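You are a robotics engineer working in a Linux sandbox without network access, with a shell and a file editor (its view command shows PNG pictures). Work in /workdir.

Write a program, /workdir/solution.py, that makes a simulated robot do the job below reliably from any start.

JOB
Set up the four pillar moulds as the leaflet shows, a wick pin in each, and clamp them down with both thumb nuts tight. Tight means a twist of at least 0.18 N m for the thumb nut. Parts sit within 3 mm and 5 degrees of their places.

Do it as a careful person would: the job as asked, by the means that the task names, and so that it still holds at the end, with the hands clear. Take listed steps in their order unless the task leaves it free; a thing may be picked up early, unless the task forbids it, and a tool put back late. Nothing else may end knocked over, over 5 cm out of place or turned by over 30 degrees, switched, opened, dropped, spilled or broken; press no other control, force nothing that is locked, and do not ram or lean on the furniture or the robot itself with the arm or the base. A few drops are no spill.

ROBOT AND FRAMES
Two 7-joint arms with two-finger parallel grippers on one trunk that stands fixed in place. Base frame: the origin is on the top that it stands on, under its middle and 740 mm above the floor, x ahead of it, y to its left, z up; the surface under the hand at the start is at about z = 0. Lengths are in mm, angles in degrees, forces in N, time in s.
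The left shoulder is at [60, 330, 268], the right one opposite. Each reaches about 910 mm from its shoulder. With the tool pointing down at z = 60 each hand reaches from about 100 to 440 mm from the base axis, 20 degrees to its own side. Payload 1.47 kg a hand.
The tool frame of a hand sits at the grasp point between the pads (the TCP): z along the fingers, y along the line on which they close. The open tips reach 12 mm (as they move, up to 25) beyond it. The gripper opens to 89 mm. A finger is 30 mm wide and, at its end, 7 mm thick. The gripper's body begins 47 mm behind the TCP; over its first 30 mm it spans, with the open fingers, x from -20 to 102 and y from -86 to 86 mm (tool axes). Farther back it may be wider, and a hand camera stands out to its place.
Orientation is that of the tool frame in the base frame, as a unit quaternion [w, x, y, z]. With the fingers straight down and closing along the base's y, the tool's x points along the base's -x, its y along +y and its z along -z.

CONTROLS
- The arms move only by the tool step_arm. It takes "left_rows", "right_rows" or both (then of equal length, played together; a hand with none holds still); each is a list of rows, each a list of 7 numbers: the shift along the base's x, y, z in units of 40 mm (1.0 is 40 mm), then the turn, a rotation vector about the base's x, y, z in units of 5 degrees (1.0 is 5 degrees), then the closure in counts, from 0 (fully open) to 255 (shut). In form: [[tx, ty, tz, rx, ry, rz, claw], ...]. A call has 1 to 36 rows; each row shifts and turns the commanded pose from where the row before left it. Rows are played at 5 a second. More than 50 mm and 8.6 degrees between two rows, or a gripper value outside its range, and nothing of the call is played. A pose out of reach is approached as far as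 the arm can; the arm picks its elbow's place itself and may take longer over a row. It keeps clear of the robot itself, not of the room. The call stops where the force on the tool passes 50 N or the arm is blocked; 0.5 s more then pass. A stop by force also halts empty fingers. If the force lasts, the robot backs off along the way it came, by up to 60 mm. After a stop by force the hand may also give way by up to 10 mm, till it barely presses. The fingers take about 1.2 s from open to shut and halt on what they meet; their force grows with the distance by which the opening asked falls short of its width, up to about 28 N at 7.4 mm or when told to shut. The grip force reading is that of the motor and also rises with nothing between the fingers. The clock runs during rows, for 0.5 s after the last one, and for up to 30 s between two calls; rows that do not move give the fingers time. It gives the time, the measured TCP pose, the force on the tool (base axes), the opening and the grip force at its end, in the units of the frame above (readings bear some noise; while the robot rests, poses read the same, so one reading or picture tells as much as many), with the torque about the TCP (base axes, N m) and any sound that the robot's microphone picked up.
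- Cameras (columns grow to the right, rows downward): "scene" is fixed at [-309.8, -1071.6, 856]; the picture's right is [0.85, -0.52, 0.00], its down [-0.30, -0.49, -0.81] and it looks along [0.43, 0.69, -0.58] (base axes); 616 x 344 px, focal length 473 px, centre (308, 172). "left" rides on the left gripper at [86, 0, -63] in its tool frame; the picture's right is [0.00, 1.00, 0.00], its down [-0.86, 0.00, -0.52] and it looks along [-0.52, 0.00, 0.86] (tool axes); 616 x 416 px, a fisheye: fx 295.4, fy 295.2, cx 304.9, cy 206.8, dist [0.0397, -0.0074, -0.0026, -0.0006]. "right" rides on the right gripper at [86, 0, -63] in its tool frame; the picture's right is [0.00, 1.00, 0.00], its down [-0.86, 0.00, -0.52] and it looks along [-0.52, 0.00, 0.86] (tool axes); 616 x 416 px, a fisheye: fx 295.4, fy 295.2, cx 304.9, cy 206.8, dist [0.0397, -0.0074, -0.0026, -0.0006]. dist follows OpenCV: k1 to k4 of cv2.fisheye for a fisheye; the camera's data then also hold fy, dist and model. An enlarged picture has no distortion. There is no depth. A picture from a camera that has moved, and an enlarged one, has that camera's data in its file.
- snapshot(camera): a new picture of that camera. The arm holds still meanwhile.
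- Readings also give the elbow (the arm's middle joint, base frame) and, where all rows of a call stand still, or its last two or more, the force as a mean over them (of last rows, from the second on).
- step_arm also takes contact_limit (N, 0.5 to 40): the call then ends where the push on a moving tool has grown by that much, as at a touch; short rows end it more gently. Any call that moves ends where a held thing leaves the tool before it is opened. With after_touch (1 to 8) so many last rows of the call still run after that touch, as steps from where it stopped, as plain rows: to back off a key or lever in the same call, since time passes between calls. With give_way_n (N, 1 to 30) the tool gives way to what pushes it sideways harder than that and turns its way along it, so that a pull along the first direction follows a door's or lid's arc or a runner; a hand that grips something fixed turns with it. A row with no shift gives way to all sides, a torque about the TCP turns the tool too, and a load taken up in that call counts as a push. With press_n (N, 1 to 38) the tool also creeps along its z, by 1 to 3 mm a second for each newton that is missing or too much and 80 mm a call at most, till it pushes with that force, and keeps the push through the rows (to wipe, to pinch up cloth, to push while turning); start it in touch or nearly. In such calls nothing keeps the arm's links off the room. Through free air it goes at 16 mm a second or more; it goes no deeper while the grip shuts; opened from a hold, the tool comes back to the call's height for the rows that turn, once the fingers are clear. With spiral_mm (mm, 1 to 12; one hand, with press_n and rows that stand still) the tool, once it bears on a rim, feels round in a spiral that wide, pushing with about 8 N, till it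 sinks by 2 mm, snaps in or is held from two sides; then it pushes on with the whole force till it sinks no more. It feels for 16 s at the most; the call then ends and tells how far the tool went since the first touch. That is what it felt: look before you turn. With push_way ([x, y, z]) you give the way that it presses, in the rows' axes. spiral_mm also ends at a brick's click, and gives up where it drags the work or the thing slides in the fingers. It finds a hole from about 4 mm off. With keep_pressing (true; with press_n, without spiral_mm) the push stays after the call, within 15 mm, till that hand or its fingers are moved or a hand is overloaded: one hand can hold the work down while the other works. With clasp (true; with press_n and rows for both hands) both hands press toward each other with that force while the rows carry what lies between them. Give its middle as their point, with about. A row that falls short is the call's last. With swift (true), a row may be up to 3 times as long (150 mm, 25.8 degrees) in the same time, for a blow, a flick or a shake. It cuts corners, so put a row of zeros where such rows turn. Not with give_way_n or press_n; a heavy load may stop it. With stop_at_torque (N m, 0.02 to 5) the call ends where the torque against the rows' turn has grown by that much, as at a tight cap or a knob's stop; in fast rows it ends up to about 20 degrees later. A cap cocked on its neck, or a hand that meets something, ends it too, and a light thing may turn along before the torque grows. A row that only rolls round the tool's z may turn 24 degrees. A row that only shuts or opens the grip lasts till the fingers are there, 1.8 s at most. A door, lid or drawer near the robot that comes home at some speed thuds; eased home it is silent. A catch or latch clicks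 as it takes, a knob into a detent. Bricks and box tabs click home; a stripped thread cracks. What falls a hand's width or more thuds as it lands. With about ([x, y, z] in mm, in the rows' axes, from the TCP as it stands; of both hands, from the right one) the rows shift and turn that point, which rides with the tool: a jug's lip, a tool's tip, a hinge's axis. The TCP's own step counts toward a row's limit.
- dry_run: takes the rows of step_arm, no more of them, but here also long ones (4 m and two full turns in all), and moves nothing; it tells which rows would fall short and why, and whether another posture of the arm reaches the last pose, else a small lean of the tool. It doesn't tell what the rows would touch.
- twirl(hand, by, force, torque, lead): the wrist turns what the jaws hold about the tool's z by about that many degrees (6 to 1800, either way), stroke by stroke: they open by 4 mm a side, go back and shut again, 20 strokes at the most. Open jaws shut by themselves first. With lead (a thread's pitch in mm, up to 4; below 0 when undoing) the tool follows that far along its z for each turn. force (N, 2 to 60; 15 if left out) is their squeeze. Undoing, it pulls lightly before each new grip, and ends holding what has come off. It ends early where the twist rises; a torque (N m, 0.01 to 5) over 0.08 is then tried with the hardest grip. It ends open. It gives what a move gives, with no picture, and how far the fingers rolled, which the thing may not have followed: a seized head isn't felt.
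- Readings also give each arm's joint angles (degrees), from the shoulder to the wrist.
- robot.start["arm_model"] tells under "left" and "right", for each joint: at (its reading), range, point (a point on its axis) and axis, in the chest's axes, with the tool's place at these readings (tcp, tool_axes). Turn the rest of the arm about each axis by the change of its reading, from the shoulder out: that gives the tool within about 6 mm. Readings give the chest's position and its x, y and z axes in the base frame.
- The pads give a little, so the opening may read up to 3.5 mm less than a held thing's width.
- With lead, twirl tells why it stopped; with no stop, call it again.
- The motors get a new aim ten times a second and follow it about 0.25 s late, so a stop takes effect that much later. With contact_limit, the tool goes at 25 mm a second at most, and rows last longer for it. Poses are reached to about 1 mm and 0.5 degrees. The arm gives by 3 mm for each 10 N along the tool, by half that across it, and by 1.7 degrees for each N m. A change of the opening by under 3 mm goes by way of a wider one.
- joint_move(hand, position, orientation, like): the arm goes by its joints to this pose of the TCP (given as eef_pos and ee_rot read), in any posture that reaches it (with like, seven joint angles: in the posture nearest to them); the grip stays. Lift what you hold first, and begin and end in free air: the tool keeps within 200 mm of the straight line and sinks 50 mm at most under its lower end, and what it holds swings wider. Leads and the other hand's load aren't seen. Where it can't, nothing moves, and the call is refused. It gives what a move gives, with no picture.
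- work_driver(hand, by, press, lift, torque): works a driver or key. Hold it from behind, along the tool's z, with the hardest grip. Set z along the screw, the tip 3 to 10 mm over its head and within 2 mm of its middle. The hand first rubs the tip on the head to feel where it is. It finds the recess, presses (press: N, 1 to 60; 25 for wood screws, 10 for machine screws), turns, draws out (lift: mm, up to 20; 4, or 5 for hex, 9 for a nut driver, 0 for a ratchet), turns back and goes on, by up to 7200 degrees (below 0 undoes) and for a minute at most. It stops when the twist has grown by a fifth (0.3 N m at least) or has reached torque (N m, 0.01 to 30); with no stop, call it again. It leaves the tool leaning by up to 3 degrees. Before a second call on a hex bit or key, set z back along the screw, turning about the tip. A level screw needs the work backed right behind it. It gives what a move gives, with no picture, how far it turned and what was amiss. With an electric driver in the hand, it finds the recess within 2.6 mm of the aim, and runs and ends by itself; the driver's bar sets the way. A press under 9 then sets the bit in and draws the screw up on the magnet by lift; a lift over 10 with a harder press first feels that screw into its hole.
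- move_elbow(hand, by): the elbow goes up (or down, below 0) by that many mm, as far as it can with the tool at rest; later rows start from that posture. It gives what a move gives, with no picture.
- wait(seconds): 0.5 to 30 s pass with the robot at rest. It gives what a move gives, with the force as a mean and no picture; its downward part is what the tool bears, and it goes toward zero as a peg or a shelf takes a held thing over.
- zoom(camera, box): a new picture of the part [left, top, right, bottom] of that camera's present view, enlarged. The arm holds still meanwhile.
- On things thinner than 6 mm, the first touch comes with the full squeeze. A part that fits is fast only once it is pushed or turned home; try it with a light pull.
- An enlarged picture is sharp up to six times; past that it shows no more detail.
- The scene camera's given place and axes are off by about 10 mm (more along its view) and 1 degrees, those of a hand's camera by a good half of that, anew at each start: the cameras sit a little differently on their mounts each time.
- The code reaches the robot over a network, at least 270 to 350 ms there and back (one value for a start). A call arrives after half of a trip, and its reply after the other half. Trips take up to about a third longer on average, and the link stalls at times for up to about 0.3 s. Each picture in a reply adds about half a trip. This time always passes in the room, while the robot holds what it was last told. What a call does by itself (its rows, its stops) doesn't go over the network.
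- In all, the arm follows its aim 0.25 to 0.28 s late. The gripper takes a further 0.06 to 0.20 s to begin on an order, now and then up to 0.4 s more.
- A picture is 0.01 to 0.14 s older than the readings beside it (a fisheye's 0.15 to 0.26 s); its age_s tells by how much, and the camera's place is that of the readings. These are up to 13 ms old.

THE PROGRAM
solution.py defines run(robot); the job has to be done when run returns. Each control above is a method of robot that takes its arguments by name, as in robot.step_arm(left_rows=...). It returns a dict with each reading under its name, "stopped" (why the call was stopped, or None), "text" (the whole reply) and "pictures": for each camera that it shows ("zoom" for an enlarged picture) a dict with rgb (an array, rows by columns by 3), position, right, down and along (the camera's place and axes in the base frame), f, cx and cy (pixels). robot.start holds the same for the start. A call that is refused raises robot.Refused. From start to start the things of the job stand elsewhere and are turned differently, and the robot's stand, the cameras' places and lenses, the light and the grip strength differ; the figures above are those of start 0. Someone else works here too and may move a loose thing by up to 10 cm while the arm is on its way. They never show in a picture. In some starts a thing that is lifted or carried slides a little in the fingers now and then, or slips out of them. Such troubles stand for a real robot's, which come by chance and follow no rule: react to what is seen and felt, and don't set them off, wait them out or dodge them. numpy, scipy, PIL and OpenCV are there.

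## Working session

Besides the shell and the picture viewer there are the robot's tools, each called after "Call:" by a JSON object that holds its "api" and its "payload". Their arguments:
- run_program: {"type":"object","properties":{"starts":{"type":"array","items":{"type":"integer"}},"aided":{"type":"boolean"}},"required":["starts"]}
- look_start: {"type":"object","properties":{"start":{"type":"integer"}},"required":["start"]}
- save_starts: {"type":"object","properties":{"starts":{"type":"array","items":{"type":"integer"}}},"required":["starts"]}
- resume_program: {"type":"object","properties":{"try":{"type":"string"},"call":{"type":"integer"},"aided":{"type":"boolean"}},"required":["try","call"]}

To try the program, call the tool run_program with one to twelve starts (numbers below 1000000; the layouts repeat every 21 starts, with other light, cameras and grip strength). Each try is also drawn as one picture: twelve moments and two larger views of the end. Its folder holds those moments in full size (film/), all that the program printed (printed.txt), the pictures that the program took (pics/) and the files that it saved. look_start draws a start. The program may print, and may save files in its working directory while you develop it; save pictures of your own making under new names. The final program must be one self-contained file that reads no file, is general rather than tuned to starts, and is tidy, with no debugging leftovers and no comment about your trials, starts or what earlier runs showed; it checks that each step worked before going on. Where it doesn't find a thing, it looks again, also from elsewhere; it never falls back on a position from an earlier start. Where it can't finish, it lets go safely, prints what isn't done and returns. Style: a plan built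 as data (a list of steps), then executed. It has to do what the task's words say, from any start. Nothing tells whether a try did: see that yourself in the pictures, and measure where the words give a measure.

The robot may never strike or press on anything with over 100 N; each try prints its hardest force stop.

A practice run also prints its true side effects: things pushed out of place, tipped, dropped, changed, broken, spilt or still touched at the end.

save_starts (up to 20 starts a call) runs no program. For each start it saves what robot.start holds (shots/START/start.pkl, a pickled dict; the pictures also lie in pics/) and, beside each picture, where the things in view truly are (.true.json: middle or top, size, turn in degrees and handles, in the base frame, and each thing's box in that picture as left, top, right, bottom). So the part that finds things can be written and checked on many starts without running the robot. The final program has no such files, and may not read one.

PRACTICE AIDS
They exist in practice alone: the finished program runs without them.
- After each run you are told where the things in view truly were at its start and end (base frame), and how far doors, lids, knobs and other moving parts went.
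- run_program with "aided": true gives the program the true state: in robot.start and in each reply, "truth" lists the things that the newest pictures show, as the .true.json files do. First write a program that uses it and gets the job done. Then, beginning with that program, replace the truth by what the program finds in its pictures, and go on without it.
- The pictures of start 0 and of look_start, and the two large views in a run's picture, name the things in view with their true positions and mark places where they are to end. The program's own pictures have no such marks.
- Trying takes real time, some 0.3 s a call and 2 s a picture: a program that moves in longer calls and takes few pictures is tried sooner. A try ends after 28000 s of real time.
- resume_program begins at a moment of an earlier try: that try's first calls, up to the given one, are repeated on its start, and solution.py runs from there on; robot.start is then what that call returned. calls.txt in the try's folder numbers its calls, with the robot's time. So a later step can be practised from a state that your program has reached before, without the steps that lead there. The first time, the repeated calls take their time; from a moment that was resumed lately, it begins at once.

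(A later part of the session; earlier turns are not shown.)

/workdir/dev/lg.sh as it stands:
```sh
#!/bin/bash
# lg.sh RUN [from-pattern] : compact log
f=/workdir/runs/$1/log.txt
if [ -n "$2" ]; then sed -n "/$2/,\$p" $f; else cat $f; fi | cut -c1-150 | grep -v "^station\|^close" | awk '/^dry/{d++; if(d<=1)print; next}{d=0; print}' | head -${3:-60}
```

Call:
{"api": "run_program", "payload": {"starts": [65,88,77,85,90,86,92,95,97,103,100,89]}}

```text
start 65: the program ran to its end; ended at 2420 s after 1142 calls; force stops 0; side effects: none; picture: runs/025_start65/film.png
truly, at the start (base frame, mm): mould base plate middle [252.0, 67.0, 70.0], turned -90.0 degrees; red mould foot middle [98.0, 460.0, 10.0], turned -56.0 degrees; wick pin middle [262.0, -205.0, 50.0], turned -74.0 degrees; widest mould tube middle [471.0, 347.0, 45.0], turned -61.0 degrees; red centring cap middle [132.0, 114.0, 7.0], turned 63.0 degrees; yellow mould foot middle [179.0, 356.0, 10.0], turned 6.0 degrees; wick pin middle [341.0, -198.0, 50.0], turned -112.0 degrees; wide mould tube middle [298.0, 311.0, 45.0], turned -158.0 degrees; yellow centring cap middle [131.0, -64.0, 7.0], turned 112.0 degrees; green mould foot middle [22.0, 225.0, 10.0], turned -32.0 degrees; wick pin middle [389.0, -131.0, 50.0], turned -102.0 degrees; slim mould tube middle [369.0, 401.0, 45.0], turned -58.0 degrees; green centring cap middle [218.0, -279.0, 7.0], turned -107.0 degrees; blue mould foot middle [438.0, 273.0, 10.0], turned 96.0 degrees; wick pin middle [341.0, -259.0, 50.0], turned -58.0 degrees; slimmest mould tube middle [161.0, 261.0, 45.0], turned 104.0 degrees
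truly, at the end (base frame, mm): mould base plate middle [250.0, 67.0, 70.0], turned -90.0 degrees; red mould foot middle [251.0, 167.0, 20.0], turned 148.0 degrees; widest mould tube middle [251.0, 168.0, 65.0], turned -101.0 degrees; red centring cap middle [251.0, 168.0, 109.0], turned 92.0 degrees; yellow mould foot middle [251.0, 93.0, 20.0], turned -93.0 degrees; wide mould tube middle [250.0, 92.0, 65.0], turned 152.0 degrees; yellow centring cap middle [250.0, 93.0, 109.0], turned 132.0 degrees; green mould foot middle [250.0, 25.0, 20.0], turned 8.0 degrees; slim mould tube middle [249.0, 26.0, 65.0], turned -138.0 degrees; green centring cap middle [249.0, 26.0, 109.0], turned -56.0 degrees; blue mould foot middle [251.0, -38.0, 20.0], turned 19.0 degrees; slimmest mould tube middle [251.0, -38.0, 65.0], turned 174.0 degrees; blue centring cap middle [252.0, -38.0, 109.0], turned 113.0 degrees; clamp bar middle [251.0, 67.0, 123.0], turned -90.0 degrees; thumb nut middle [251.0, 217.0, 139.0], turned -90.0 degrees; thumb nut middle [250.0, -83.0, 138.0], turned 34.0 degrees
set in the pin of the blue mould: the right arm did not get through (stopped in row 7 (right hand): the held thing left the tool; the commanded pose is now the measured one)
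set in the bar: the bar is not where it was
set in the bar: the bar is not where it was
set in the bar: the bar is not where it was
The moulds are set up and clamped.

start 88: the program ran to its end; ended at 1485 s after 683 calls; force stops 0; side effects: none; picture: runs/025_start88/film.png
truly, at the start (base frame, mm): mould base plate middle [319.0, 65.0, 70.0], turned -90.0 degrees; red mould foot middle [333.0, 334.0, 10.0], turned -95.0 degrees; wick pin middle [367.0, -161.0, 50.0], turned -96.0 degrees; widest mould tube middle [163.0, 448.0, 45.0], turned -32.0 degrees; red centring cap middle [404.0, -343.0, 7.0], turned 35.0 degrees; yellow mould foot middle [229.0, 308.0, 10.0], turned 151.0 degrees; wick pin middle [284.0, -216.0, 50.0], turned -55.0 degrees; wide mould tube middle [321.0, 431.0, 45.0], turned 136.0 degrees; yellow centring cap middle [320.0, -352.0, 7.0], turned 178.0 degrees; wick pin middle [463.0, -115.0, 50.0], turned -83.0 degrees; slim mould tube middle [207.0, 28.0, 45.0], turned 73.0 degrees; green centring cap middle [427.0, -229.0, 7.0], turned 40.0 degrees; blue mould foot middle [408.0, 357.0, 10.0], turned -24.0 degrees; wick pin middle [334.0, -284.0, 50.0], turned -62.0 degrees; slimmest mould tube middle [264.0, -263.0, 45.0], turned 173.0 degrees; blue centring cap middle [142.0, -220.0, 7.0], turned -32.0 degrees
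truly, at the end (base frame, mm): mould base plate middle [318.0, 66.0, 70.0], turned -90.0 degrees; red mould foot middle [318.0, 166.0, 20.0], turned -105.0 degrees; widest mould tube middle [318.0, 166.0, 65.0], turned -121.0 degrees; red centring cap middle [317.0, 166.0, 109.0], turned 106.0 degrees; yellow mould foot middle [318.0, 92.0, 20.0], turned 92.0 degrees; wide mould tube middle [318.0, 92.0, 65.0], turned 66.0 degrees; yellow centring cap middle [319.0, 92.0, 109.0], turned -121.0 degrees; green mould foot middle [318.0, 24.0, 20.0], turned 152.0 degrees; slim mould tube middle [319.0, 25.0, 65.0], turned 93.0 degrees; green centring cap middle [318.0, 24.0, 109.0], turned 70.0 degrees; blue mould foot middle [319.0, -38.0, 20.0], turned -83.0 degrees; slimmest mould tube middle [319.0, -38.0, 65.0], turned -158.0 degrees; blue centring cap middle [319.0, -38.0, 109.0], turned 7.0 degrees; clamp bar middle [318.0, 67.0, 123.0], turned 90.0 degrees; thumb nut middle [317.0, 216.0, 138.0], turned 161.0 degrees; thumb nut middle [318.0, -84.0, 138.0], turned 123.0 degrees
The moulds are set up and clamped.

start 77: the program ran to its end; ended at 3799 s after 1676 calls; force stops 0; side effects: none; picture: runs/025_start77/film.png
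truly, at the start (base frame, mm): mould base plate middle [328.0, 174.0, 70.0], turned -88.0 degrees; red mould foot middle [517.0, 527.0, 10.0], turned -176.0 degrees; wick pin middle [277.0, -105.0, 50.0], turned -68.0 degrees; widest mould tube middle [283.0, 457.0, 45.0], turned -125.0 degrees; red centring cap middle [388.0, -301.0, 7.0], turned 126.0 degrees; yellow mould foot middle [84.0, 191.0, 10.0], turned 7.0 degrees; wick pin middle [407.0, -113.0, 50.0], turned -62.0 degrees; wide mould tube middle [208.0, 289.0, 45.0], turned -166.0 degrees; yellow centring cap middle [199.0, 171.0, 7.0], turned -173.0 degrees; green mould foot middle [304.0, 568.0, 10.0], turned 96.0 degrees; wick pin middle [442.0, -30.0, 50.0], turned -58.0 degrees; slim mould tube middle [140.0, 456.0, 45.0], turned 124.0 degrees; green centring cap middle [503.0, -236.0, 7.0], turned 76.0 degrees; blue mould foot middle [186.0, 519.0, 10.0], turned 9.0 degrees; wick pin middle [414.0, -181.0, 50.0], turned -98.0 degrees; slimmest mould tube middle [123.0, 96.0, 45.0], turned -4.0 degrees
truly, at the end (base frame, mm): mould base plate middle [306.0, 170.0, 70.0], turned -79.0 degrees; red mould foot middle [287.0, 268.0, 20.0], turned 156.0 degrees; widest mould tube middle [287.0, 268.0, 65.0], turned -163.0 degrees; red centring cap middle [287.0, 268.0, 109.0], turned 120.0 degrees; yellow mould foot middle [301.0, 196.0, 20.0], turned 18.0 degrees; wide mould tube middle [301.0, 196.0, 65.0], turned -177.0 degrees; yellow centring cap middle [301.0, 196.0, 109.0], turned -168.0 degrees; green mould foot middle [314.0, 128.0, 20.0], turned -33.0 degrees; wick pin middle [313.0, 128.0, 65.0], turned -37.0 degrees; slim mould tube middle [313.0, 128.0, 65.0], turned 15.0 degrees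; green centring cap middle [314.0, 128.0, 109.0], turned 147.0 degrees; blue mould foot middle [326.0, 67.0, 20.0], turned -28.0 degrees; slimmest mould tube middle [326.0, 67.0, 65.0], turned 27.0 degrees; blue centring cap middle [326.0, 67.0, 109.0], turned 177.0 degrees; clamp bar middle [306.0, 170.0, 123.0], turned -79.0 degrees; thumb nut middle [277.0, 317.0, 139.0], turned -141.0 degrees
set in the cap of the red mould: the right arm did not get through (None)
set in the cap of the red mould: the left arm did not get through (stopped in row 22 (left hand): the held thing left the tool; the commanded pose is now the measured one)
tighten the nut at the red end: the nut is not where it was
tighten the nut at the red end: the nut is not where it was
tighten the nut at the red end: the nut is not where it was
tighten the nut at the red end: the nut is not where it was
tighten the nut at the red end: the nut is not where it was
tighten the nut at the red end: the nut is not where it was
Stopped: could not tighten the nut at the red end.
Not done: tighten the nut at the red end; tighten the nut at the blue end.

start 85: the program ran to its end; ended at 1449 s after 696 calls; force stops 0; side effects: none; picture: runs/025_start85/film.png
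truly, at the start (base frame, mm): mould base plate middle [394.0, 106.0, 70.0], turned -96.0 degrees; red mould foot middle [454.0, 351.0, 10.0], turned 176.0 degrees; wick pin middle [389.0, -92.0, 50.0], turned -90.0 degrees; widest mould tube middle [526.0, 352.0, 45.0], turned -85.0 degrees; red centring cap middle [292.0, -189.0, 7.0], turned -53.0 degrees; yellow mould foot middle [213.0, 351.0, 10.0], turned -87.0 degrees; wick pin middle [424.0, -184.0, 50.0], turned -59.0 degrees; wide mould tube middle [426.0, 457.0, 45.0], turned -36.0 degrees; yellow centring cap middle [276.0, 113.0, 7.0], turned -71.0 degrees; green mould foot middle [366.0, 348.0, 10.0], turned -36.0 degrees; wick pin middle [503.0, -122.0, 50.0], turned -119.0 degrees; slim mould tube middle [70.0, 227.0, 45.0], turned 177.0 degrees; green centring cap middle [262.0, 16.0, 7.0], turned -146.0 degrees; blue mould foot middle [351.0, 453.0, 10.0], turned -27.0 degrees; wick pin middle [511.0, -178.0, 50.0], turned -61.0 degrees; slimmest mould tube middle [236.0, 184.0, 45.0], turned 78.0 degrees
truly, at the end (base frame, mm): mould base plate middle [391.0, 106.0, 70.0], turned -96.0 degrees; red mould foot middle [401.0, 205.0, 20.0], turned -99.0 degrees; widest mould tube middle [401.0, 206.0, 65.0], turned -111.0 degrees; red centring cap middle [401.0, 205.0, 109.0], turned -12.0 degrees; yellow mould foot middle [393.0, 132.0, 20.0], turned 176.0 degrees; wide mould tube middle [393.0, 132.0, 65.0], turned -82.0 degrees; yellow centring cap middle [393.0, 131.0, 109.0], turned -58.0 degrees; green mould foot middle [387.0, 64.0, 20.0], turned -73.0 degrees; slim mould tube middle [388.0, 64.0, 65.0], turned -160.0 degrees; green centring cap middle [388.0, 64.0, 109.0], turned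 -122.0 degrees; blue mould foot middle [380.0, 2.0, 20.0], turned -110.0 degrees; slimmest mould tube middle [380.0, 2.0, 65.0], turned 71.0 degrees; blue centring cap middle [381.0, 2.0, 109.0], turned 39.0 degrees; clamp bar middle [391.0, 106.0, 123.0], turned -96.0 degrees; thumb nut middle [407.0, 255.0, 139.0], turned 37.0 degrees; thumb nut middle [375.0, -43.0, 138.0], turned 146.0 degrees
The moulds are set up and clamped.

start 90: the program ran to its end; ended at 1767 s after 817 calls; force stops 0; side effects: none; picture: runs/025_start90/film.png
truly, at the start (base frame, mm): mould base plate middle [389.0, 192.0, 70.0], turned -95.0 degrees; red mould foot middle [247.0, 152.0, 10.0], turned 6.0 degrees; wick pin middle [388.0, -112.0, 50.0], turned -64.0 degrees; widest mould tube middle [537.0, 394.0, 45.0], turned -65.0 degrees; red centring cap middle [420.0, -259.0, 7.0], turned -60.0 degrees; yellow mould foot middle [326.0, 544.0, 10.0], turned -114.0 degrees; wick pin middle [335.0, -41.0, 50.0], turned -126.0 degrees; wide mould tube middle [661.0, 446.0, 45.0], turned -28.0 degrees; yellow centring cap middle [119.0, 4.0, 7.0], turned -163.0 degrees; green mould foot middle [499.0, 500.0, 10.0], turned 172.0 degrees; wick pin middle [455.0, -136.0, 50.0], turned -122.0 degrees; slim mould tube middle [415.0, 421.0, 45.0], turned 58.0 degrees; green centring cap middle [247.0, -242.0, 7.0], turned 144.0 degrees; blue mould foot middle [248.0, 330.0, 10.0], turned 85.0 degrees; wick pin middle [495.0, -189.0, 50.0], turned -98.0 degrees; slimmest mould tube middle [325.0, 457.0, 45.0], turned -112.0 degrees
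truly, at the end (base frame, mm): mould base plate middle [388.0, 192.0, 70.0], turned -95.0 degrees; red mould foot middle [396.0, 292.0, 20.0], turned 2.0 degrees; widest mould tube middle [397.0, 292.0, 65.0], turned -69.0 degrees; red centring cap middle [396.0, 291.0, 109.0], turned -5.0 degrees; yellow mould foot middle [390.0, 218.0, 20.0], turned -89.0 degrees; wide mould tube middle [391.0, 217.0, 65.0], turned -73.0 degrees; yellow centring cap middle [391.0, 217.0, 109.0], turned 152.0 degrees; green mould foot middle [385.0, 150.0, 20.0], turned 114.0 degrees; slim mould tube middle [386.0, 149.0, 65.0], turned 22.0 degrees; green centring cap middle [386.0, 149.0, 109.0], turned -162.0 degrees; blue mould foot middle [379.0, 89.0, 20.0], turned 98.0 degrees; slimmest mould tube middle [380.0, 89.0, 65.0], turned 173.0 degrees; blue centring cap middle [380.0, 88.0, 109.0], turned 84.0 degrees; clamp bar middle [388.0, 193.0, 123.0], turned -95.0 degrees; thumb nut middle [375.0, 43.0, 138.0], turned 172.0 degrees; thumb nut middle [401.0, 342.0, 139.0], turned -108.0 degrees
set in the cap of the green mould: the right arm did not get through (stopped in row 30 (right hand): the held thing left the tool; the commanded pose is now the measured one)
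screw on the nut at the red end: the left arm did not get through (stopped in row 27 (left hand): the held thing left the tool; the commanded pose is now the measured one)
The moulds are set up and clamped.

start 86: the program ran to its end; ended at 1612 s after 857 calls; force stops 0; side effects: none; picture: runs/025_start86/film.png
truly, at the start (base frame, mm): mould base plate middle [252.0, 67.0, 70.0], turned -90.0 degrees; wick pin middle [262.0, -205.0, 50.0], turned -74.0 degrees; widest mould tube middle [471.0, 347.0, 45.0], turned -61.0 degrees; red centring cap middle [132.0, 114.0, 7.0], turned 63.0 degrees; yellow mould foot middle [179.0, 356.0, 10.0], turned 6.0 degrees; wick pin middle [341.0, -198.0, 50.0], turned -112.0 degrees; wide mould tube middle [298.0, 311.0, 45.0], turned -158.0 degrees; yellow centring cap middle [131.0, -64.0, 7.0], turned 112.0 degrees; green mould foot middle [22.0, 225.0, 10.0], turned -32.0 degrees; wick pin middle [389.0, -131.0, 50.0], turned -102.0 degrees; slim mould tube middle [369.0, 401.0, 45.0], turned -58.0 degrees; green centring cap middle [218.0, -279.0, 7.0], turned -107.0 degrees; blue mould foot middle [438.0, 273.0, 10.0], turned 96.0 degrees; wick pin middle [341.0, -259.0, 50.0], turned -58.0 degrees; slimmest mould tube middle [161.0, 261.0, 45.0], turned 104.0 degrees; blue centring cap middle [434.0, -285.0, 7.0], turned 64.0 degrees
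truly, at the end (base frame, mm): mould base plate middle [250.0, 67.0, 70.0], turned -89.0 degrees; red mould foot middle [248.0, 167.0, 20.0], turned 156.0 degrees; wick pin middle [251.0, -38.0, 66.0], turned -43.0 degrees; widest mould tube middle [248.0, 166.0, 65.0], turned -99.0 degrees; red centring cap middle [249.0, 167.0, 109.0], turned 103.0 degrees; yellow mould foot middle [249.0, 93.0, 20.0], turned -93.0 degrees; wick pin middle [248.0, 167.0, 65.0], turned -83.0 degrees; wide mould tube middle [249.0, 93.0, 65.0], turned 152.0 degrees; yellow centring cap middle [248.0, 93.0, 109.0], turned 133.0 degrees; green mould foot middle [250.0, 25.0, 20.0], turned 10.0 degrees; wick pin middle [249.0, 25.0, 65.0], turned -102.0 degrees; slim mould tube middle [249.0, 25.0, 65.0], turned -139.0 degrees; green centring cap middle [248.0, 24.0, 109.0], turned -56.0 degrees; blue mould foot middle [252.0, -38.0, 20.0], turned 17.0 degrees; wick pin middle [249.0, 93.0, 65.0], turned -47.0 degrees; slimmest mould tube middle [251.0, -37.0, 65.0], turned 174.0 degrees
set in the bar: the bar is not where it was
Stopped: the bar is nowhere to be seen.
Not done: set in the bar; screw on the nut at the red end; run down the nut at the red end; screw on the nut at the blue end; run down the nut at the blue end; tighten the nut at the blue end; tighten the nut at the red end.

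start 92: the program ran to its end; ended at 1558 s after 725 calls; force stops 0; side effects: none; picture: runs/025_start92/film.png
truly, at the start (base frame, mm): mould base plate middle [247.0, 138.0, 70.0], turned 180.0 degrees; red mould foot middle [412.0, -98.0, 10.0], turned -78.0 degrees; wick pin middle [372.0, -265.0, 50.0], turned -101.0 degrees; widest mould tube middle [445.0, 237.0, 45.0], turned -72.0 degrees; red centring cap middle [407.0, -391.0, 7.0], turned -106.0 degrees; yellow mould foot middle [324.0, 336.0, 10.0], turned -82.0 degrees; wick pin middle [430.0, -272.0, 50.0], turned -107.0 degrees; wide mould tube middle [438.0, 412.0, 45.0], turned 80.0 degrees; yellow centring cap middle [316.0, -104.0, 7.0], turned 93.0 degrees; green mould foot middle [513.0, 377.0, 10.0], turned 60.0 degrees; wick pin middle [506.0, -128.0, 50.0], turned -60.0 degrees; slim mould tube middle [300.0, 241.0, 45.0], turned -5.0 degrees; green centring cap middle [227.0, -248.0, 7.0], turned -30.0 degrees; blue mould foot middle [365.0, 230.0, 10.0], turned 16.0 degrees; wick pin middle [432.0, -226.0, 50.0], turned -109.0 degrees; slimmest mould tube middle [183.0, 246.0, 45.0], turned -3.0 degrees
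truly, at the end (base frame, mm): mould base plate middle [247.0, 141.0, 70.0], turned 179.0 degrees; red mould foot middle [348.0, 139.0, 20.0], turned -68.0 degrees; widest mould tube middle [347.0, 138.0, 65.0], turned -92.0 degrees; red centring cap middle [347.0, 139.0, 109.0], turned -50.0 degrees; yellow mould foot middle [273.0, 141.0, 20.0], turned -125.0 degrees; wide mould tube middle [273.0, 142.0, 65.0], turned 20.0 degrees; yellow centring cap middle [273.0, 142.0, 109.0], turned 122.0 degrees; green mould foot middle [205.0, 143.0, 20.0], turned -40.0 degrees; slim mould tube middle [204.0, 143.0, 65.0], turned -36.0 degrees; slimmest mould tube middle [143.0, 143.0, 65.0], turned 5.0 degrees; blue centring cap middle [142.0, 143.0, 109.0], turned -171.0 degrees; clamp bar middle [248.0, 141.0, 123.0], turned 179.0 degrees; thumb nut middle [97.0, 144.0, 138.0], turned -126.0 degrees; grooved post middle [149.0, -644.0, 84.0], turned -90.0 degrees; yellow glass pane middle [309.0, -649.0, 69.0], turned 0.0 degrees; small red candle middle [269.0, 560.0, 47.0], turned -90.0 degrees
The moulds are set up and clamped.

start 95: the program ran to its end; ended at 1670 s after 746 calls; force stops 0; side effects: none; picture: runs/025_start95/film.png
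truly, at the start (base frame, mm): mould base plate middle [303.0, -13.0, 70.0], turned -89.0 degrees; red mould foot middle [172.0, 231.0, 10.0], turned 98.0 degrees; wick pin middle [326.0, -264.0, 50.0], turned -68.0 degrees; widest mould tube middle [401.0, 211.0, 45.0], turned -152.0 degrees; red centring cap middle [259.0, -281.0, 7.0], turned -83.0 degrees; yellow mould foot middle [105.0, 110.0, 10.0], turned 18.0 degrees; wick pin middle [410.0, -180.0, 50.0], turned -113.0 degrees; wide mould tube middle [321.0, 309.0, 45.0], turned 76.0 degrees; yellow centring cap middle [243.0, -388.0, 7.0], turned -141.0 degrees; green mould foot middle [262.0, 417.0, 10.0], turned -118.0 degrees; wick pin middle [386.0, -249.0, 50.0], turned -81.0 degrees; slim mould tube middle [154.0, 419.0, 45.0], turned -27.0 degrees; green centring cap middle [522.0, -369.0, 7.0], turned 68.0 degrees; blue mould foot middle [528.0, 275.0, 10.0], turned -167.0 degrees; wick pin middle [483.0, -285.0, 50.0], turned -81.0 degrees; slimmest mould tube middle [286.0, 212.0, 45.0], turned -169.0 degrees
truly, at the end (base frame, mm): mould base plate middle [301.0, -8.0, 70.0], turned -89.0 degrees; red mould foot middle [299.0, 91.0, 20.0], turned 69.0 degrees; widest mould tube middle [297.0, 92.0, 65.0], turned -142.0 degrees; red centring cap middle [298.0, 92.0, 109.0], turned -13.0 degrees; yellow mould foot middle [300.0, 18.0, 20.0], turned 38.0 degrees; wide mould tube middle [299.0, 19.0, 65.0], turned 28.0 degrees; yellow centring cap middle [300.0, 19.0, 109.0], turned -71.0 degrees; slim mould tube middle [303.0, -51.0, 65.0], turned -115.0 degrees; green centring cap middle [303.0, -52.0, 109.0], turned 119.0 degrees; blue mould foot middle [304.0, -112.0, 20.0], turned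 135.0 degrees; slimmest mould tube middle [304.0, -112.0, 65.0], turned 150.0 degrees; clamp bar middle [300.0, -8.0, 123.0], turned -89.0 degrees; thumb nut middle [297.0, 142.0, 138.0], turned -45.0 degrees; thumb nut middle [305.0, -158.0, 138.0], turned -88.0 degrees; grooved post middle [99.0, -644.0, 84.0], turned -90.0 degrees; yellow glass pane middle [259.0, -649.0, 69.0], turned 0.0 degrees
The moulds are set up and clamped.

start 97: the program ran to its end; ended at 1499 s after 682 calls; force stops 0; side effects: none; picture: runs/025_start97/film.png
truly, at the start (base frame, mm): mould base plate middle [327.0, 131.0, 70.0], turned 85.0 degrees; red mould foot middle [283.0, 544.0, 10.0], turned -147.0 degrees; wick pin middle [339.0, -99.0, 50.0], turned -60.0 degrees; widest mould tube middle [314.0, 364.0, 45.0], turned -51.0 degrees; red centring cap middle [291.0, -271.0, 7.0], turned 48.0 degrees; yellow mould foot middle [597.0, 423.0, 10.0], turned 18.0 degrees; wick pin middle [272.0, -94.0, 50.0], turned -63.0 degrees; wide mould tube middle [573.0, 510.0, 45.0], turned 123.0 degrees; yellow centring cap middle [165.0, 85.0, 7.0], turned -158.0 degrees; green mould foot middle [191.0, 168.0, 10.0], turned -117.0 degrees; wick pin middle [349.0, -152.0, 50.0], turned -100.0 degrees; slim mould tube middle [405.0, 440.0, 45.0], turned -110.0 degrees; green centring cap middle [454.0, -149.0, 7.0], turned 96.0 degrees; blue mould foot middle [203.0, 363.0, 10.0], turned -39.0 degrees; wick pin middle [434.0, -63.0, 50.0], turned -99.0 degrees; slimmest mould tube middle [243.0, 437.0, 45.0], turned 11.0 degrees
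truly, at the end (base frame, mm): mould base plate middle [327.0, 132.0, 70.0], turned 85.0 degrees; red mould foot middle [319.0, 33.0, 20.0], turned 119.0 degrees; widest mould tube middle [318.0, 33.0, 65.0], turned -116.0 degrees; red centring cap middle [318.0, 33.0, 109.0], turned 82.0 degrees; yellow mould foot middle [324.0, 106.0, 20.0], turned -118.0 degrees; wide mould tube middle [324.0, 106.0, 65.0], turned 57.0 degrees; yellow centring cap middle [323.0, 106.0, 109.0], turned -143.0 degrees; green mould foot middle [331.0, 174.0, 20.0], turned -132.0 degrees; slim mould tube middle [331.0, 175.0, 65.0], turned -155.0 degrees; green centring cap middle [331.0, 175.0, 109.0], turned 111.0 degrees; blue mould foot middle [337.0, 235.0, 20.0], turned -81.0 degrees; slimmest mould tube middle [337.0, 235.0, 65.0], turned -43.0 degrees; blue centring cap middle [337.0, 235.0, 109.0], turned 21.0 degrees; clamp bar middle [327.0, 133.0, 123.0], turned -95.0 degrees; thumb nut middle [314.0, -17.0, 139.0], turned 86.0 degrees; thumb nut middle [340.0, 281.0, 138.0], turned 46.0 degrees
The moulds are set up and clamped.

start 103: the program ran to its end; ended at 2020 s after 961 calls; force stops 0; side effects: none; picture: runs/025_start103/film.png
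truly, at the start (base frame, mm): mould base plate middle [332.0, 47.0, 70.0], turned -102.0 degrees; red mould foot middle [384.0, 313.0, 10.0], turned 178.0 degrees; wick pin middle [413.0, -225.0, 50.0], turned -88.0 degrees; widest mould tube middle [594.0, 312.0, 45.0], turned 86.0 degrees; red centring cap middle [334.0, -302.0, 7.0], turned -43.0 degrees; yellow mould foot middle [488.0, 380.0, 10.0], turned -162.0 degrees; wick pin middle [345.0, -219.0, 50.0], turned -104.0 degrees; wide mould tube middle [255.0, 346.0, 45.0], turned 73.0 degrees; yellow centring cap middle [528.0, -340.0, 7.0], turned -20.0 degrees; green mould foot middle [164.0, 132.0, 10.0], turned -122.0 degrees; wick pin middle [495.0, -244.0, 50.0], turned -98.0 degrees; slim mould tube middle [480.0, 285.0, 45.0], turned -64.0 degrees; green centring cap middle [238.0, -261.0, 7.0], turned -99.0 degrees; blue mould foot middle [135.0, 246.0, 10.0], turned -19.0 degrees; wick pin middle [438.0, -346.0, 50.0], turned -90.0 degrees; slimmest mould tube middle [453.0, 218.0, 45.0], turned 35.0 degrees
truly, at the end (base frame, mm): mould base plate middle [330.0, 47.0, 70.0], turned -102.0 degrees; red mould foot middle [351.0, 146.0, 20.0], turned -16.0 degrees; widest mould tube middle [351.0, 146.0, 65.0], turned 64.0 degrees; yellow mould foot middle [336.0, 72.0, 20.0], turned 158.0 degrees; clamp bar middle [331.0, 47.0, 123.0], turned -102.0 degrees; thumb nut middle [361.0, 194.0, 139.0], turned 40.0 degrees; thumb nut middle [300.0, -100.0, 138.0], turned 84.0 degrees; grooved post middle [149.0, -644.0, 84.0], turned -90.0 degrees; yellow glass pane middle [309.0, -649.0, 69.0], turned 0.0 degrees; post holder middle [149.0, -725.0, 12.0], turned -90.0 degrees; pane holder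 middle [309.0, -710.0, 14.0], turned -90.0 degrees; candle block middle [269.0, 585.0, 13.0], turned -90.0 degrees; small red candle middle [269.0, 510.0, 47.0], turned -90.0 degrees
set in the foot of the red mould: the red foot is not where it was
set in the foot of the red mould: the red foot is not on its seat
set in the tube of the green mould: the left arm did not get through (stopped in row 8 (left hand): the held thing left the tool; the commanded pose is now the measured one)
The moulds are set up and clamped.

start 100: the program ran to its end; ended at 1536 s after 701 calls; force stops 0; side effects: none; picture: runs/025_start100/film.png
truly, at the start (base frame, mm): mould base plate middle [376.0, 129.0, 70.0], turned -90.0 degrees; red mould foot middle [380.0, 362.0, 10.0], turned 7.0 degrees; wick pin middle [456.0, -137.0, 50.0], turned -82.0 degrees; widest mould tube middle [645.0, 366.0, 45.0], turned -49.0 degrees; red centring cap middle [280.0, -134.0, 7.0], turned -62.0 degrees; yellow mould foot middle [282.0, 515.0, 10.0], turned -12.0 degrees; wick pin middle [441.0, -228.0, 50.0], turned -83.0 degrees; wide mould tube middle [185.0, 363.0, 45.0], turned -59.0 degrees; yellow centring cap middle [659.0, -188.0, 7.0], turned -166.0 degrees; green mould foot middle [139.0, 51.0, 10.0], turned -38.0 degrees; wick pin middle [497.0, -100.0, 50.0], turned -98.0 degrees; slim mould tube middle [295.0, 407.0, 45.0], turned -15.0 degrees; green centring cap middle [277.0, -15.0, 7.0], turned -76.0 degrees; blue mould foot middle [247.0, 173.0, 10.0], turned -90.0 degrees; wick pin middle [514.0, -210.0, 50.0], turned -67.0 degrees; slimmest mould tube middle [252.0, 288.0, 45.0], turned -34.0 degrees
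truly, at the end (base frame, mm): mould base plate middle [374.0, 130.0, 70.0], turned -90.0 degrees; red mould foot middle [374.0, 230.0, 20.0], turned -12.0 degrees; widest mould tube middle [374.0, 231.0, 65.0], turned -78.0 degrees; red centring cap middle [374.0, 231.0, 109.0], turned -11.0 degrees; clamp bar middle [374.0, 130.0, 123.0], turned 90.0 degrees; thumb nut middle [372.0, 280.0, 139.0], turned -133.0 degrees; thumb nut middle [375.0, -20.0, 138.0], turned 79.0 degrees; grooved post middle [149.0, -544.0, 84.0], turned -90.0 degrees; small red candle middle [269.0, 710.0, 47.0], turned -90.0 degrees; small red candle middle [269.0, 660.0, 47.0], turned -90.0 degrees; small red candle middle [269.0, 760.0, 47.0], turned -90.0 degrees; small red candle middle [269.0, 610.0, 47.0], turned -90.0 degrees; yellow glass pane middle [309.0, -549.0, 69.0], turned 0.0 degrees; candle block middle [269.0, 685.0, 13.0], turned -90.0 degrees; post holder middle [149.0, -625.0, 12.0], turned -90.0 degrees; brass candle socket middle [349.0, 713.0, 15.0], turned -90.0 degrees
The moulds are set up and clamped.

start 89: the program ran to its end; ended at 1570 s after 725 calls; force stops 0; side effects: none; picture: runs/025_start89/film.png
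truly, at the start (base frame, mm): mould base plate middle [341.0, 174.0, 70.0], turned -89.0 degrees; red mould foot middle [306.0, 388.0, 10.0], turned -82.0 degrees; wick pin middle [380.0, -49.0, 50.0], turned -83.0 degrees; widest mould tube middle [216.0, 356.0, 45.0], turned -129.0 degrees; red centring cap middle [63.0, -91.0, 7.0], turned 160.0 degrees; yellow mould foot middle [133.0, 437.0, 10.0], turned 167.0 degrees; wick pin middle [357.0, -184.0, 50.0], turned -112.0 degrees; wide mould tube middle [389.0, 433.0, 45.0], turned -121.0 degrees; yellow centring cap middle [522.0, -193.0, 7.0], turned -77.0 degrees; green mould foot middle [182.0, 232.0, 10.0], turned -76.0 degrees; wick pin middle [425.0, -91.0, 50.0], turned -58.0 degrees; slim mould tube middle [469.0, 461.0, 45.0], turned -127.0 degrees; green centring cap middle [167.0, 65.0, 7.0], turned -68.0 degrees; blue mould foot middle [309.0, 479.0, 10.0], turned -160.0 degrees; wick pin middle [413.0, -144.0, 50.0], turned -67.0 degrees; slimmest mould tube middle [228.0, 147.0, 45.0], turned 106.0 degrees
truly, at the end (base frame, mm): mould base plate middle [338.0, 174.0, 70.0], turned -90.0 degrees; red mould foot middle [337.0, 273.0, 20.0], turned -110.0 degrees; widest mould tube middle [337.0, 273.0, 65.0], turned 174.0 degrees; red centring cap middle [337.0, 273.0, 109.0], turned -118.0 degrees; yellow mould foot middle [338.0, 200.0, 20.0], turned 48.0 degrees; wide mould tube middle [338.0, 200.0, 65.0], turned -160.0 degrees; yellow centring cap middle [338.0, 200.0, 109.0], turned -27.0 degrees; slim mould tube middle [338.0, 133.0, 65.0], turned 173.0 degrees; green centring cap middle [338.0, 133.0, 109.0], turned -88.0 degrees; blue mould foot middle [339.0, 71.0, 20.0],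 turned 109.0 degrees; slimmest mould tube middle [340.0, 71.0, 65.0], turned 115.0 degrees; clamp bar middle [338.0, 174.0, 123.0], turned -89.0 degrees; thumb nut middle [339.0, 24.0, 138.0], turned -58.0 degrees; thumb nut middle [337.0, 324.0, 139.0], turned 32.0 degrees; small red candle middle [219.0, 710.0, 47.0], turned -90.0 degrees; small red candle middle [219.0, 660.0, 47.0], turned -90.0 degrees
set in the foot of the red mould: the red foot is not where it was
The moulds are set up and clamped.
```

```bash
cd /workdir; du -sh runs; dev/lg.sh 025_start86 "STEP set in the bar" 70; echo; dev/lg.sh 025_start65 "STEP set in the bar" 130
```

```text
1.9G	runs
STEP set in the bar call 494 t=897
stud [-4.63  0.65  0.  ] 0.99 [097]
stud [-0.08 -0.03  0.  ] 1.0 [098]
park ('left', array([-50.7, -37.7,  91.2, 118.5,  41.9,  67.1,  30. ])) 
study bar [340.89  81.38   8.75] 98.32 90.99 0.82 0.32 [099]
study bar [340.89  81.38   8.75] 98.32 90.99 0.82 0.32 [100]
study bar [340.89  81.38   8.75] 98.32 90.99 0.82 0.32 [101]
study bar [340.89  81.38   8.75] 98.32 90.99 0.82 0.32 [102]
== bar left 21.69 -81.68 0.0 972.0 [ 12. -10.  28. 144.   7.  45. 133.] 
see bar [-0.86 -0.13  0.  ] 0.73 [103]
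see bar [-0.15 -0.02  0.  ] 0.61 [104]
grip 13.9 27.8 [-0.19  0.04 -0.17] [-0.2 -0.1 -0.5] 
study bar [ 341.94 -213.48   11.02] -108.09 89.95 0.42 0.34 [105]
study bar [ 341.94 -213.48   11.02] -108.09 89.95 0.42 0.34 [106]
study bar [ 341.94 -213.48   11.02] -108.09 89.95 0.42 0.34 [107]
study bar [ 341.94 -213.48   11.02] -108.09 89.95 0.42 0.34 [108]
TROUBLE the bar is not where it was 
park ('right', array([-48.6, -60.6,  68.3, 131.3,  54.2,  85. ,  15.4])) 
again ['bar'] 
study bar [ 341.19 -213.09   14.8 ] -107.74 90.49 0.4 0.33 [113]
study bar [ 341.19 -213.09   14.8 ] -107.74 90.49 0.4 0.33 [114]
study bar [ 341.19 -213.09   14.8 ] -107.74 90.49 0.4 0.33 [115]
study bar [ 341.19 -213.09   14.8 ] -107.74 90.49 0.4 0.33 [116]
likely bar [ 338.08 -212.48    6.26] 90.0 0.77 1.0 
likely bar [ 337.61 -214.14   20.97] 90.0 0.64 1.0 
likely bar [ 337.92 -213.47   16.96] 90.0 0.62 1.0 
likely bar [ 353.51 -169.48    5.89] 90.0 0.59 1.0 
likely bar [ 325.74 -247.19    5.87] 90.0 0.57 1.0 
likely bar [ 337.6  -214.37    4.63] 0.33 0.56 1.0 
likely bar [ 351.72 -175.53   11.21] 90.0 0.55 1.0 
likely bar [ 348.97 -182.35   21.21] 90.0 0.54 1.0 
likely bar [ 313.79 -280.74    6.71] 89.99 0.54 1.0 
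park ('right', array([-49.4, -60.9,  71.5, 133.2,  56.5,  82.4,  14.4])) 
park ('right', array([-48.1, -38.3,  79.9, 127.8,  41.9,  66.7,  29.4])) 
study bar [ 349.44 -162.12    7.64] 70.34 89.29 0.39 0.34 [117]
study bar [ 349.44 -162.12    7.64] 70.34 89.29 0.39 0.34 [118]
study bar [ 349.44 -162.12    7.64] 70.34 89.29 0.39 0.34 [119]
study bar [ 349.44 -162.12    7.64] 70.34 89.29 0.39 0.34 [120]
park ('right', array([-50.6, -67. ,  67.8, 138. ,  58.8,  86.6,   7.7])) 
study bar [ 318.14 -248.78    6.93] 70.25 89.24 0.41 0.35 [121]
study bar [ 318.14 -248.78    6.93] 70.25 89.24 0.41 0.35 [122]
study bar [ 318.14 -248.78    6.93] 70.25 89.24 0.41 0.35 [123]
study bar [ 318.14 -248.78    6.93] 70.25 89.24 0.41 0.35 [124]
park ('right', array([-38.2, -51.8,  61.1, 144.9,  46. ,  73.2,  13.2])) 
study bar [ 305.33 -283.83    9.19] 70.31 89.79 0.3 0.35 [125]
study bar [ 305.33 -283.83    9.19] 70.31 89.79 0.3 0.35 [126]
study bar [ 305.33 -283.83    9.19] 70.31 89.79 0.3 0.35 [127]
study bar [ 305.33 -283.83    9.19] 70.31 89.79 0.3 0.35 [128]
again ['bar'] 
likely bar [ 338.13 -212.46    6.46] 90.0 0.82 1.0 
likely bar [ 338.12 -212.47    6.55] 90.0 0.81 1.0 
likely bar [ 337.5  -214.26   21.24] 90.0 0.7 1.0 
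likely bar [ 338.77 -212.72    6.25] 0.16 0.67 1.0 
likely bar [ 323.68 -253.24    6.03] 90.0 0.64 1.0 
likely bar [ 323.79 -252.88    6.06] 90.0 0.63 1.0 
likely bar [ 352.69 -172.05    7.27] 90.01 0.61 1.0 
likely bar [ 353.6  -169.45    6.93] 90.01 0.6 1.0 
likely bar [ 349.54 -180.79   22.3 ] 90.0 0.58 1.0 
likely bar [ 337.35 -213.77    8.35] 1.03 0.57 1.0 
likely bar [ 325.74 -247.32   21.45] 90.0 0.55 1.0 
likely bar [ 322.86 -257.18    6.21] 0.3 0.54 1.0 
likely bar [ 322.9  -257.04    6.18] 0.27 0.54 1.0 
likely bar [ 355.96 -167.33   13.76] 0.54 0.48 1.0 
likely bar [ 355.83 -167.27   12.61] 0.19 0.46 1.0 
likely bar [ 336.54 -214.52   23.87] 0.33 0.44 1.0 
likely bar [ 353.79 -166.16    7.06] 2.2 0.39 1.0 
likely bar [289.31  65.54  16.59] 0.46 0.36 1.0 
study bar [285.    65.31  15.02] 90.06 89.49 0.23 0.33 [145]
study bar [285.    65.31  15.02] 90.06 89.49 0.23 0.33 [146]
study bar [285.    65.31  15.02] 90.06 89.49 0.23 0.33 [147]

STEP set in the bar call 532 t=992
stud [-0.81  0.37  0.  ] 0.96 [105]
stud [-0.36  0.13  0.  ] 1.0 [106]
park ('left', array([-51.3, -36.3,  92.3, 118. ,  40.2,  66.7,  31.5])) 
study bar [340.96  82.04   7.07] 98.33 90.22 0.73 0.32 [107]
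study bar [340.96  82.04   7.07] 98.33 90.22 0.73 0.32 [108]
study bar [340.96  82.04   7.07] 98.33 90.22 0.73 0.32 [109]
study bar [340.96  82.04   7.07] 98.33 90.22 0.73 0.32 [110]
== bar left 29.61 -81.67 10.0 1064.0 [  9.  -3.  35. 136.  -5.  55. 145.] 
see bar [-0.63 -0.09  0.  ] 0.98 [111]
see bar [-0.37 -0.05  0.  ] 0.63 [112]
grip 13.9 28.8 [-0.23  0.34 -1.86] [-0.6  0.8  0.3] 
study bar [ 341.31 -211.16   15.48] -100.45 90.92 0.41 0.32 [113]
study bar [ 341.31 -211.16   15.48] -100.45 90.92 0.41 0.32 [114]
study bar [ 341.31 -211.16   15.48] -100.45 90.92 0.41 0.32 [115]
study bar [ 341.31 -211.16   15.48] -100.45 90.92 0.41 0.32 [116]
TROUBLE the bar is not where it was 
park ('right', array([-37.9, -49.3,  65.6, 134.6,  45.3,  76.5,  15.9])) 
again ['bar'] 
likely bar [ 339.26 -211.02    7.28] 90.0 0.82 1.0 
likely bar [ 339.27 -210.95    7.27] 90.0 0.82 1.0 
likely bar [ 350.86 -158.32    7.  ] 90.0 0.7 1.0 
likely bar [ 349.31 -165.38    7.07] 90.0 0.67 1.0 
likely bar [ 331.96 -244.15    7.18] 90.0 0.64 1.0 
likely bar [ 331.97 -244.14    7.17] 90.0 0.64 1.0 
likely bar [ 340.65 -204.84   22.14] 90.0 0.62 1.0 
likely bar [ 358.02 -125.95    7.03] 90.0 0.62 1.0 
park ('right', array([-42.8, -52.4,  70.8, 135.3,  50.4,  75.3,  13.2])) 
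study bar [ 332.42 -209.93    9.61] 77.49 91.16 0.78 0.33 [121]
study bar [ 332.42 -209.93    9.61] 77.49 91.16 0.78 0.33 [122]
study bar [ 332.42 -209.93    9.61] 77.49 91.16 0.78 0.33 [123]
study bar [ 332.42 -209.93    9.61] 77.49 91.16 0.78 0.33 [124]
STEP set in the bar call 646 t=1228
dry 11 right hand would fall short: row 9 (row 9: the arm would meet the other arm; short by 4.0 mm and 0.0 degrees; another posture of the arm reache
stud [ 0.49 -0.66  0.  ] 0.97 [125]
stud [0.35 0.13 0.  ] 0.96 [126]
park ('right', array([-35.8, -38.4,  68.7, 136.7,  39.4,  65.4,  21.2])) 
study bar [ 332.46 -209.71    9.02] 77.52 91.15 0.81 0.33 [127]
study bar [ 332.46 -209.71    9.02] 77.52 91.15 0.81 0.33 [128]
study bar [ 332.46 -209.71    9.02] 77.52 91.15 0.81 0.33 [129]
study bar [ 332.46 -209.71    9.02] 77.52 91.15 0.81 0.33 [130]
== bar right 16.09 77.52 0.0 1296.9 [-48. -63.  66. 153.  57.  76.  80.] 
see bar [ 0.08 -0.02  0.  ] 0.7 [131]
see bar [-0.45  0.1   0.  ] 0.78 [132]
grip 14.0 27.7 [0.62 0.29 0.93] [0.3 0.5 0.7] 
study bar [ 279.37 -215.02   25.84] -130.24 92.37 0.39 0.33 [133]
study bar [ 279.37 -215.02   25.84] -130.24 92.37 0.39 0.33 [134]
study bar [ 279.37 -215.02   25.84] -130.24 92.37 0.39 0.33 [135]
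study bar [ 279.37 -215.02   25.84] -130.24 92.37 0.39 0.33 [136]
TROUBLE the bar is not where it was 
park ('right', array([-43.2, -59. ,  64.6, 136. ,  51.3,  83.5,  36.4])) 
again ['bar'] 
likely bar [ 263.2 -203.     6.5] 90.0 0.72 1.0 
likely bar [ 263.09 -203.27    5.44] 0.34 0.69 1.0 
likely bar [ 260.94 -202.8    12.12] 90.0 0.65 1.0 
likely bar [ 260.21 -202.74   13.59] 0.05 0.64 1.0 
likely bar [ 239.73 -231.01    6.23] 90.0 0.62 1.0 
likely bar [ 269.95 -191.2    13.9 ] 0.38 0.62 1.0 
likely bar [ 282.35 -180.36    5.12] 0.21 0.62 1.0 
likely bar [ 291.13 -169.98    6.15] 90.0 0.61 1.0 
likely bar [ 264.87 -204.75   15.93] 0.17 0.61 1.0 
likely bar [ 233.55 -238.35    5.54] 0.34 0.6 1.0 
likely bar [ 278.58 -188.44   15.84] 0.09 0.58 1.0 
likely bar [ 231.11 -237.07   13.84] 0.02 0.57 1.0 
likely bar [ 214.23 -261.18    5.71] 0.43 0.56 1.0 
park ('right', array([-45. , -66.5,  67.6, 138.3,  58.3,  86.1,  33.3])) 
study bar [ 258.35 -198.5     8.91] 49.83 88.47 0.76 0.33 [141]
study bar [ 258.35 -198.5     8.91] 49.83 88.47 0.76 0.33 [142]
study bar [ 258.35 -198.5     8.91] 49.83 88.47 0.76 0.33 [143]
study bar [ 258.35 -198.5     8.91] 49.83 88.47 0.76 0.33 [144]
STEP set in the bar call 747 t=1430
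dry 14 right hand would fall short: row 12, 13, 14 (row 12: the arm would meet the other arm; short by 11.0 mm and 0.0 degrees; no clear posture reach
stud [0.17 0.23 0.  ] 0.98 [145]
stud [ 0.05 -0.06  0.  ] 0.98 [146]
park ('right', array([-46.3, -67.9,  67.9, 137.4,  59.2,  87.8,  32.7])) 
study bar [ 258.09 -198.54    8.86] 49.78 88.37 0.85 0.32 [147]
study bar [ 258.09 -198.54    8.86] 49.78 88.37 0.85 0.32 [148]
study bar [ 258.09 -198.54    8.86] 49.78 88.37 0.85 0.32 [149]
study bar [ 258.09 -198.54    8.86] 49.78 88.37 0.85 0.32 [150]
== bar right 16.85 -130.22 0.0 1495.5 [-18. -59.  50. 165.  45.  70. -56.] 
see bar [-0.92  0.78  0.  ] 0.6 [151]
see bar [ 0.37 -0.31  0.  ] 0.72 [152]
grip 14.0 27.8 [-0.05  0.31 -0.74] [-0.7  0.1  0.3] 
park ('right', array([-39.1, -53.1,  66.6, 139.7,  49.5,  75.1,  38.7])) 
study bar [ 260.45 -202.47   13.51] 51.74 89.89 0.5 0.32 [153]
study bar [ 260.45 -202.47   13.51] 51.74 89.89 0.5 0.32 [154]
study bar [ 260.45 -202.47   13.51] 51.74 89.89 0.5 0.32 [155]
study bar [ 260.45 -202.47   13.51] 51.74 89.89 0.5 0.32 [156]
TROUBLE the bar is not where it was 
again ['bar'] 
park ('right', array([-106. ,  -25.2,  105.7,   86.7,   31.2,  105. , -159.6])) 
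park ('right', array([-44.1, -60.7,  68.4, 137.9,  54.9,  81.6,  34.8])) 
study bar [ 260.26 -202.31   13.4 ] 51.66 89.8 0.56 0.32 [161]
study bar [ 260.26 -202.31   13.4 ] 51.66 89.8 0.56 0.32 [162]
study bar [ 260.26 -202.31   13.4 ] 51.66 89.8 0.56 0.32 [163]
study bar [ 260.26 -202.31   13.4 ] 51.66 89.8 0.56 0.32 [164]
STEP set in the bar call 854 t=1628
dry 10 right hand would fall short: row 9, 10 (row 9: the arm would meet the other arm; short by 14.0 mm and 0.0 degrees; no clear posture reaches the
stud [ 0.17 -0.24  0.  ] 0.99 [165]
stud [0.2  0.09 0.  ] 0.98 [166]
park ('right', array([-45.7, -68.4,  67.7, 137.9,  59.3,  88. ,  30.7])) 
study bar [ 259.58 -201.42   11.21] 51.23 89.19 0.62 0.33 [167]
study bar [ 259.58 -201.42   11.21] 51.23 89.19 0.62 0.33 [168]
study bar [ 259.58 -201.42   11.21] 51.23 89.19 0.62 0.33 [169]
study bar [ 259.58 -201.42   11.21] 51.23 89.19 0.62 0.33 [170]
== bar right 17.01 -128.77 0.0 1691.1 [-17. -60.  50. 165.  44.  70. -56.] 
see bar [-1.82  1.46  0.  ] 0.39 [171]
see bar [-1.93  1.55  0.  ] 0.24 [172]
grip 14.2 27.8 [ 0.38 -0.06  0.31] [-1.2  0.8  1.8] 
park ('right', array([-40.9, -54.9,  67.5, 138.9,  51.1,  76.9,  36.9])) 
study bar [ 273.08 -209.94    0.64] 50.82 0.86 0.59 0.33 [173]
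study bar [ 273.08 -209.94    0.64] 50.82 0.86 0.59 0.33 [174]
study bar [ 273.08 -209.94    0.64] 50.82 0.86 0.59 0.33 [175]
study bar [ 273.08 -209.94    0.64] 50.82 0.86 0.59 0.33 [176]
== bar right 3.67 -129.18 0.0 1761.5 [-26. -66.  55. 164.  50.  76. -63.] 
see bar [ 1.24 -1.01  0.  ] 0.43 [177]
see bar [ 0.3  -0.24  0.  ] 0.5 [178]
grip 15.9 28.0 [ 0.03  0.76 -0.06] [-0.4  0.7  0.5] 
ready [-1.3  -0.94 -0.45] [ 0.22 -0.03 -0.42] 
touch [-0.1   1.46  3.45] [-0.6 -0.6 -2.4] 
press 3.05 [-2.8 -5.   1.6] 
press 2.95 [-3.9 -6.8  6. ] 
spiral 2.09 [ -6.6 -10.2  11. ] None 
check [ 0.44  1.01 -0.51] 0.95 0.92 [179]
STEP screw on the nut at the red end call 952 t=1820
== nut left 12.98 -180.0 10.0 1837.2 [-44. -50.  13. 168.   4.  69. -38.] 
see nut [1.04 0.96 0.  ] 0.91 [180]
see nut [ 0.7  -0.12  0.  ] 0.82 [181]
grip 28.9 28.1 [ 0.37  1.1  -1.87] [0.1 0.  0.2] 
hold [-0.07 -0.32 -0.67] [-0.    0.14 -0.  ] 0.95 0.95 [182]
```

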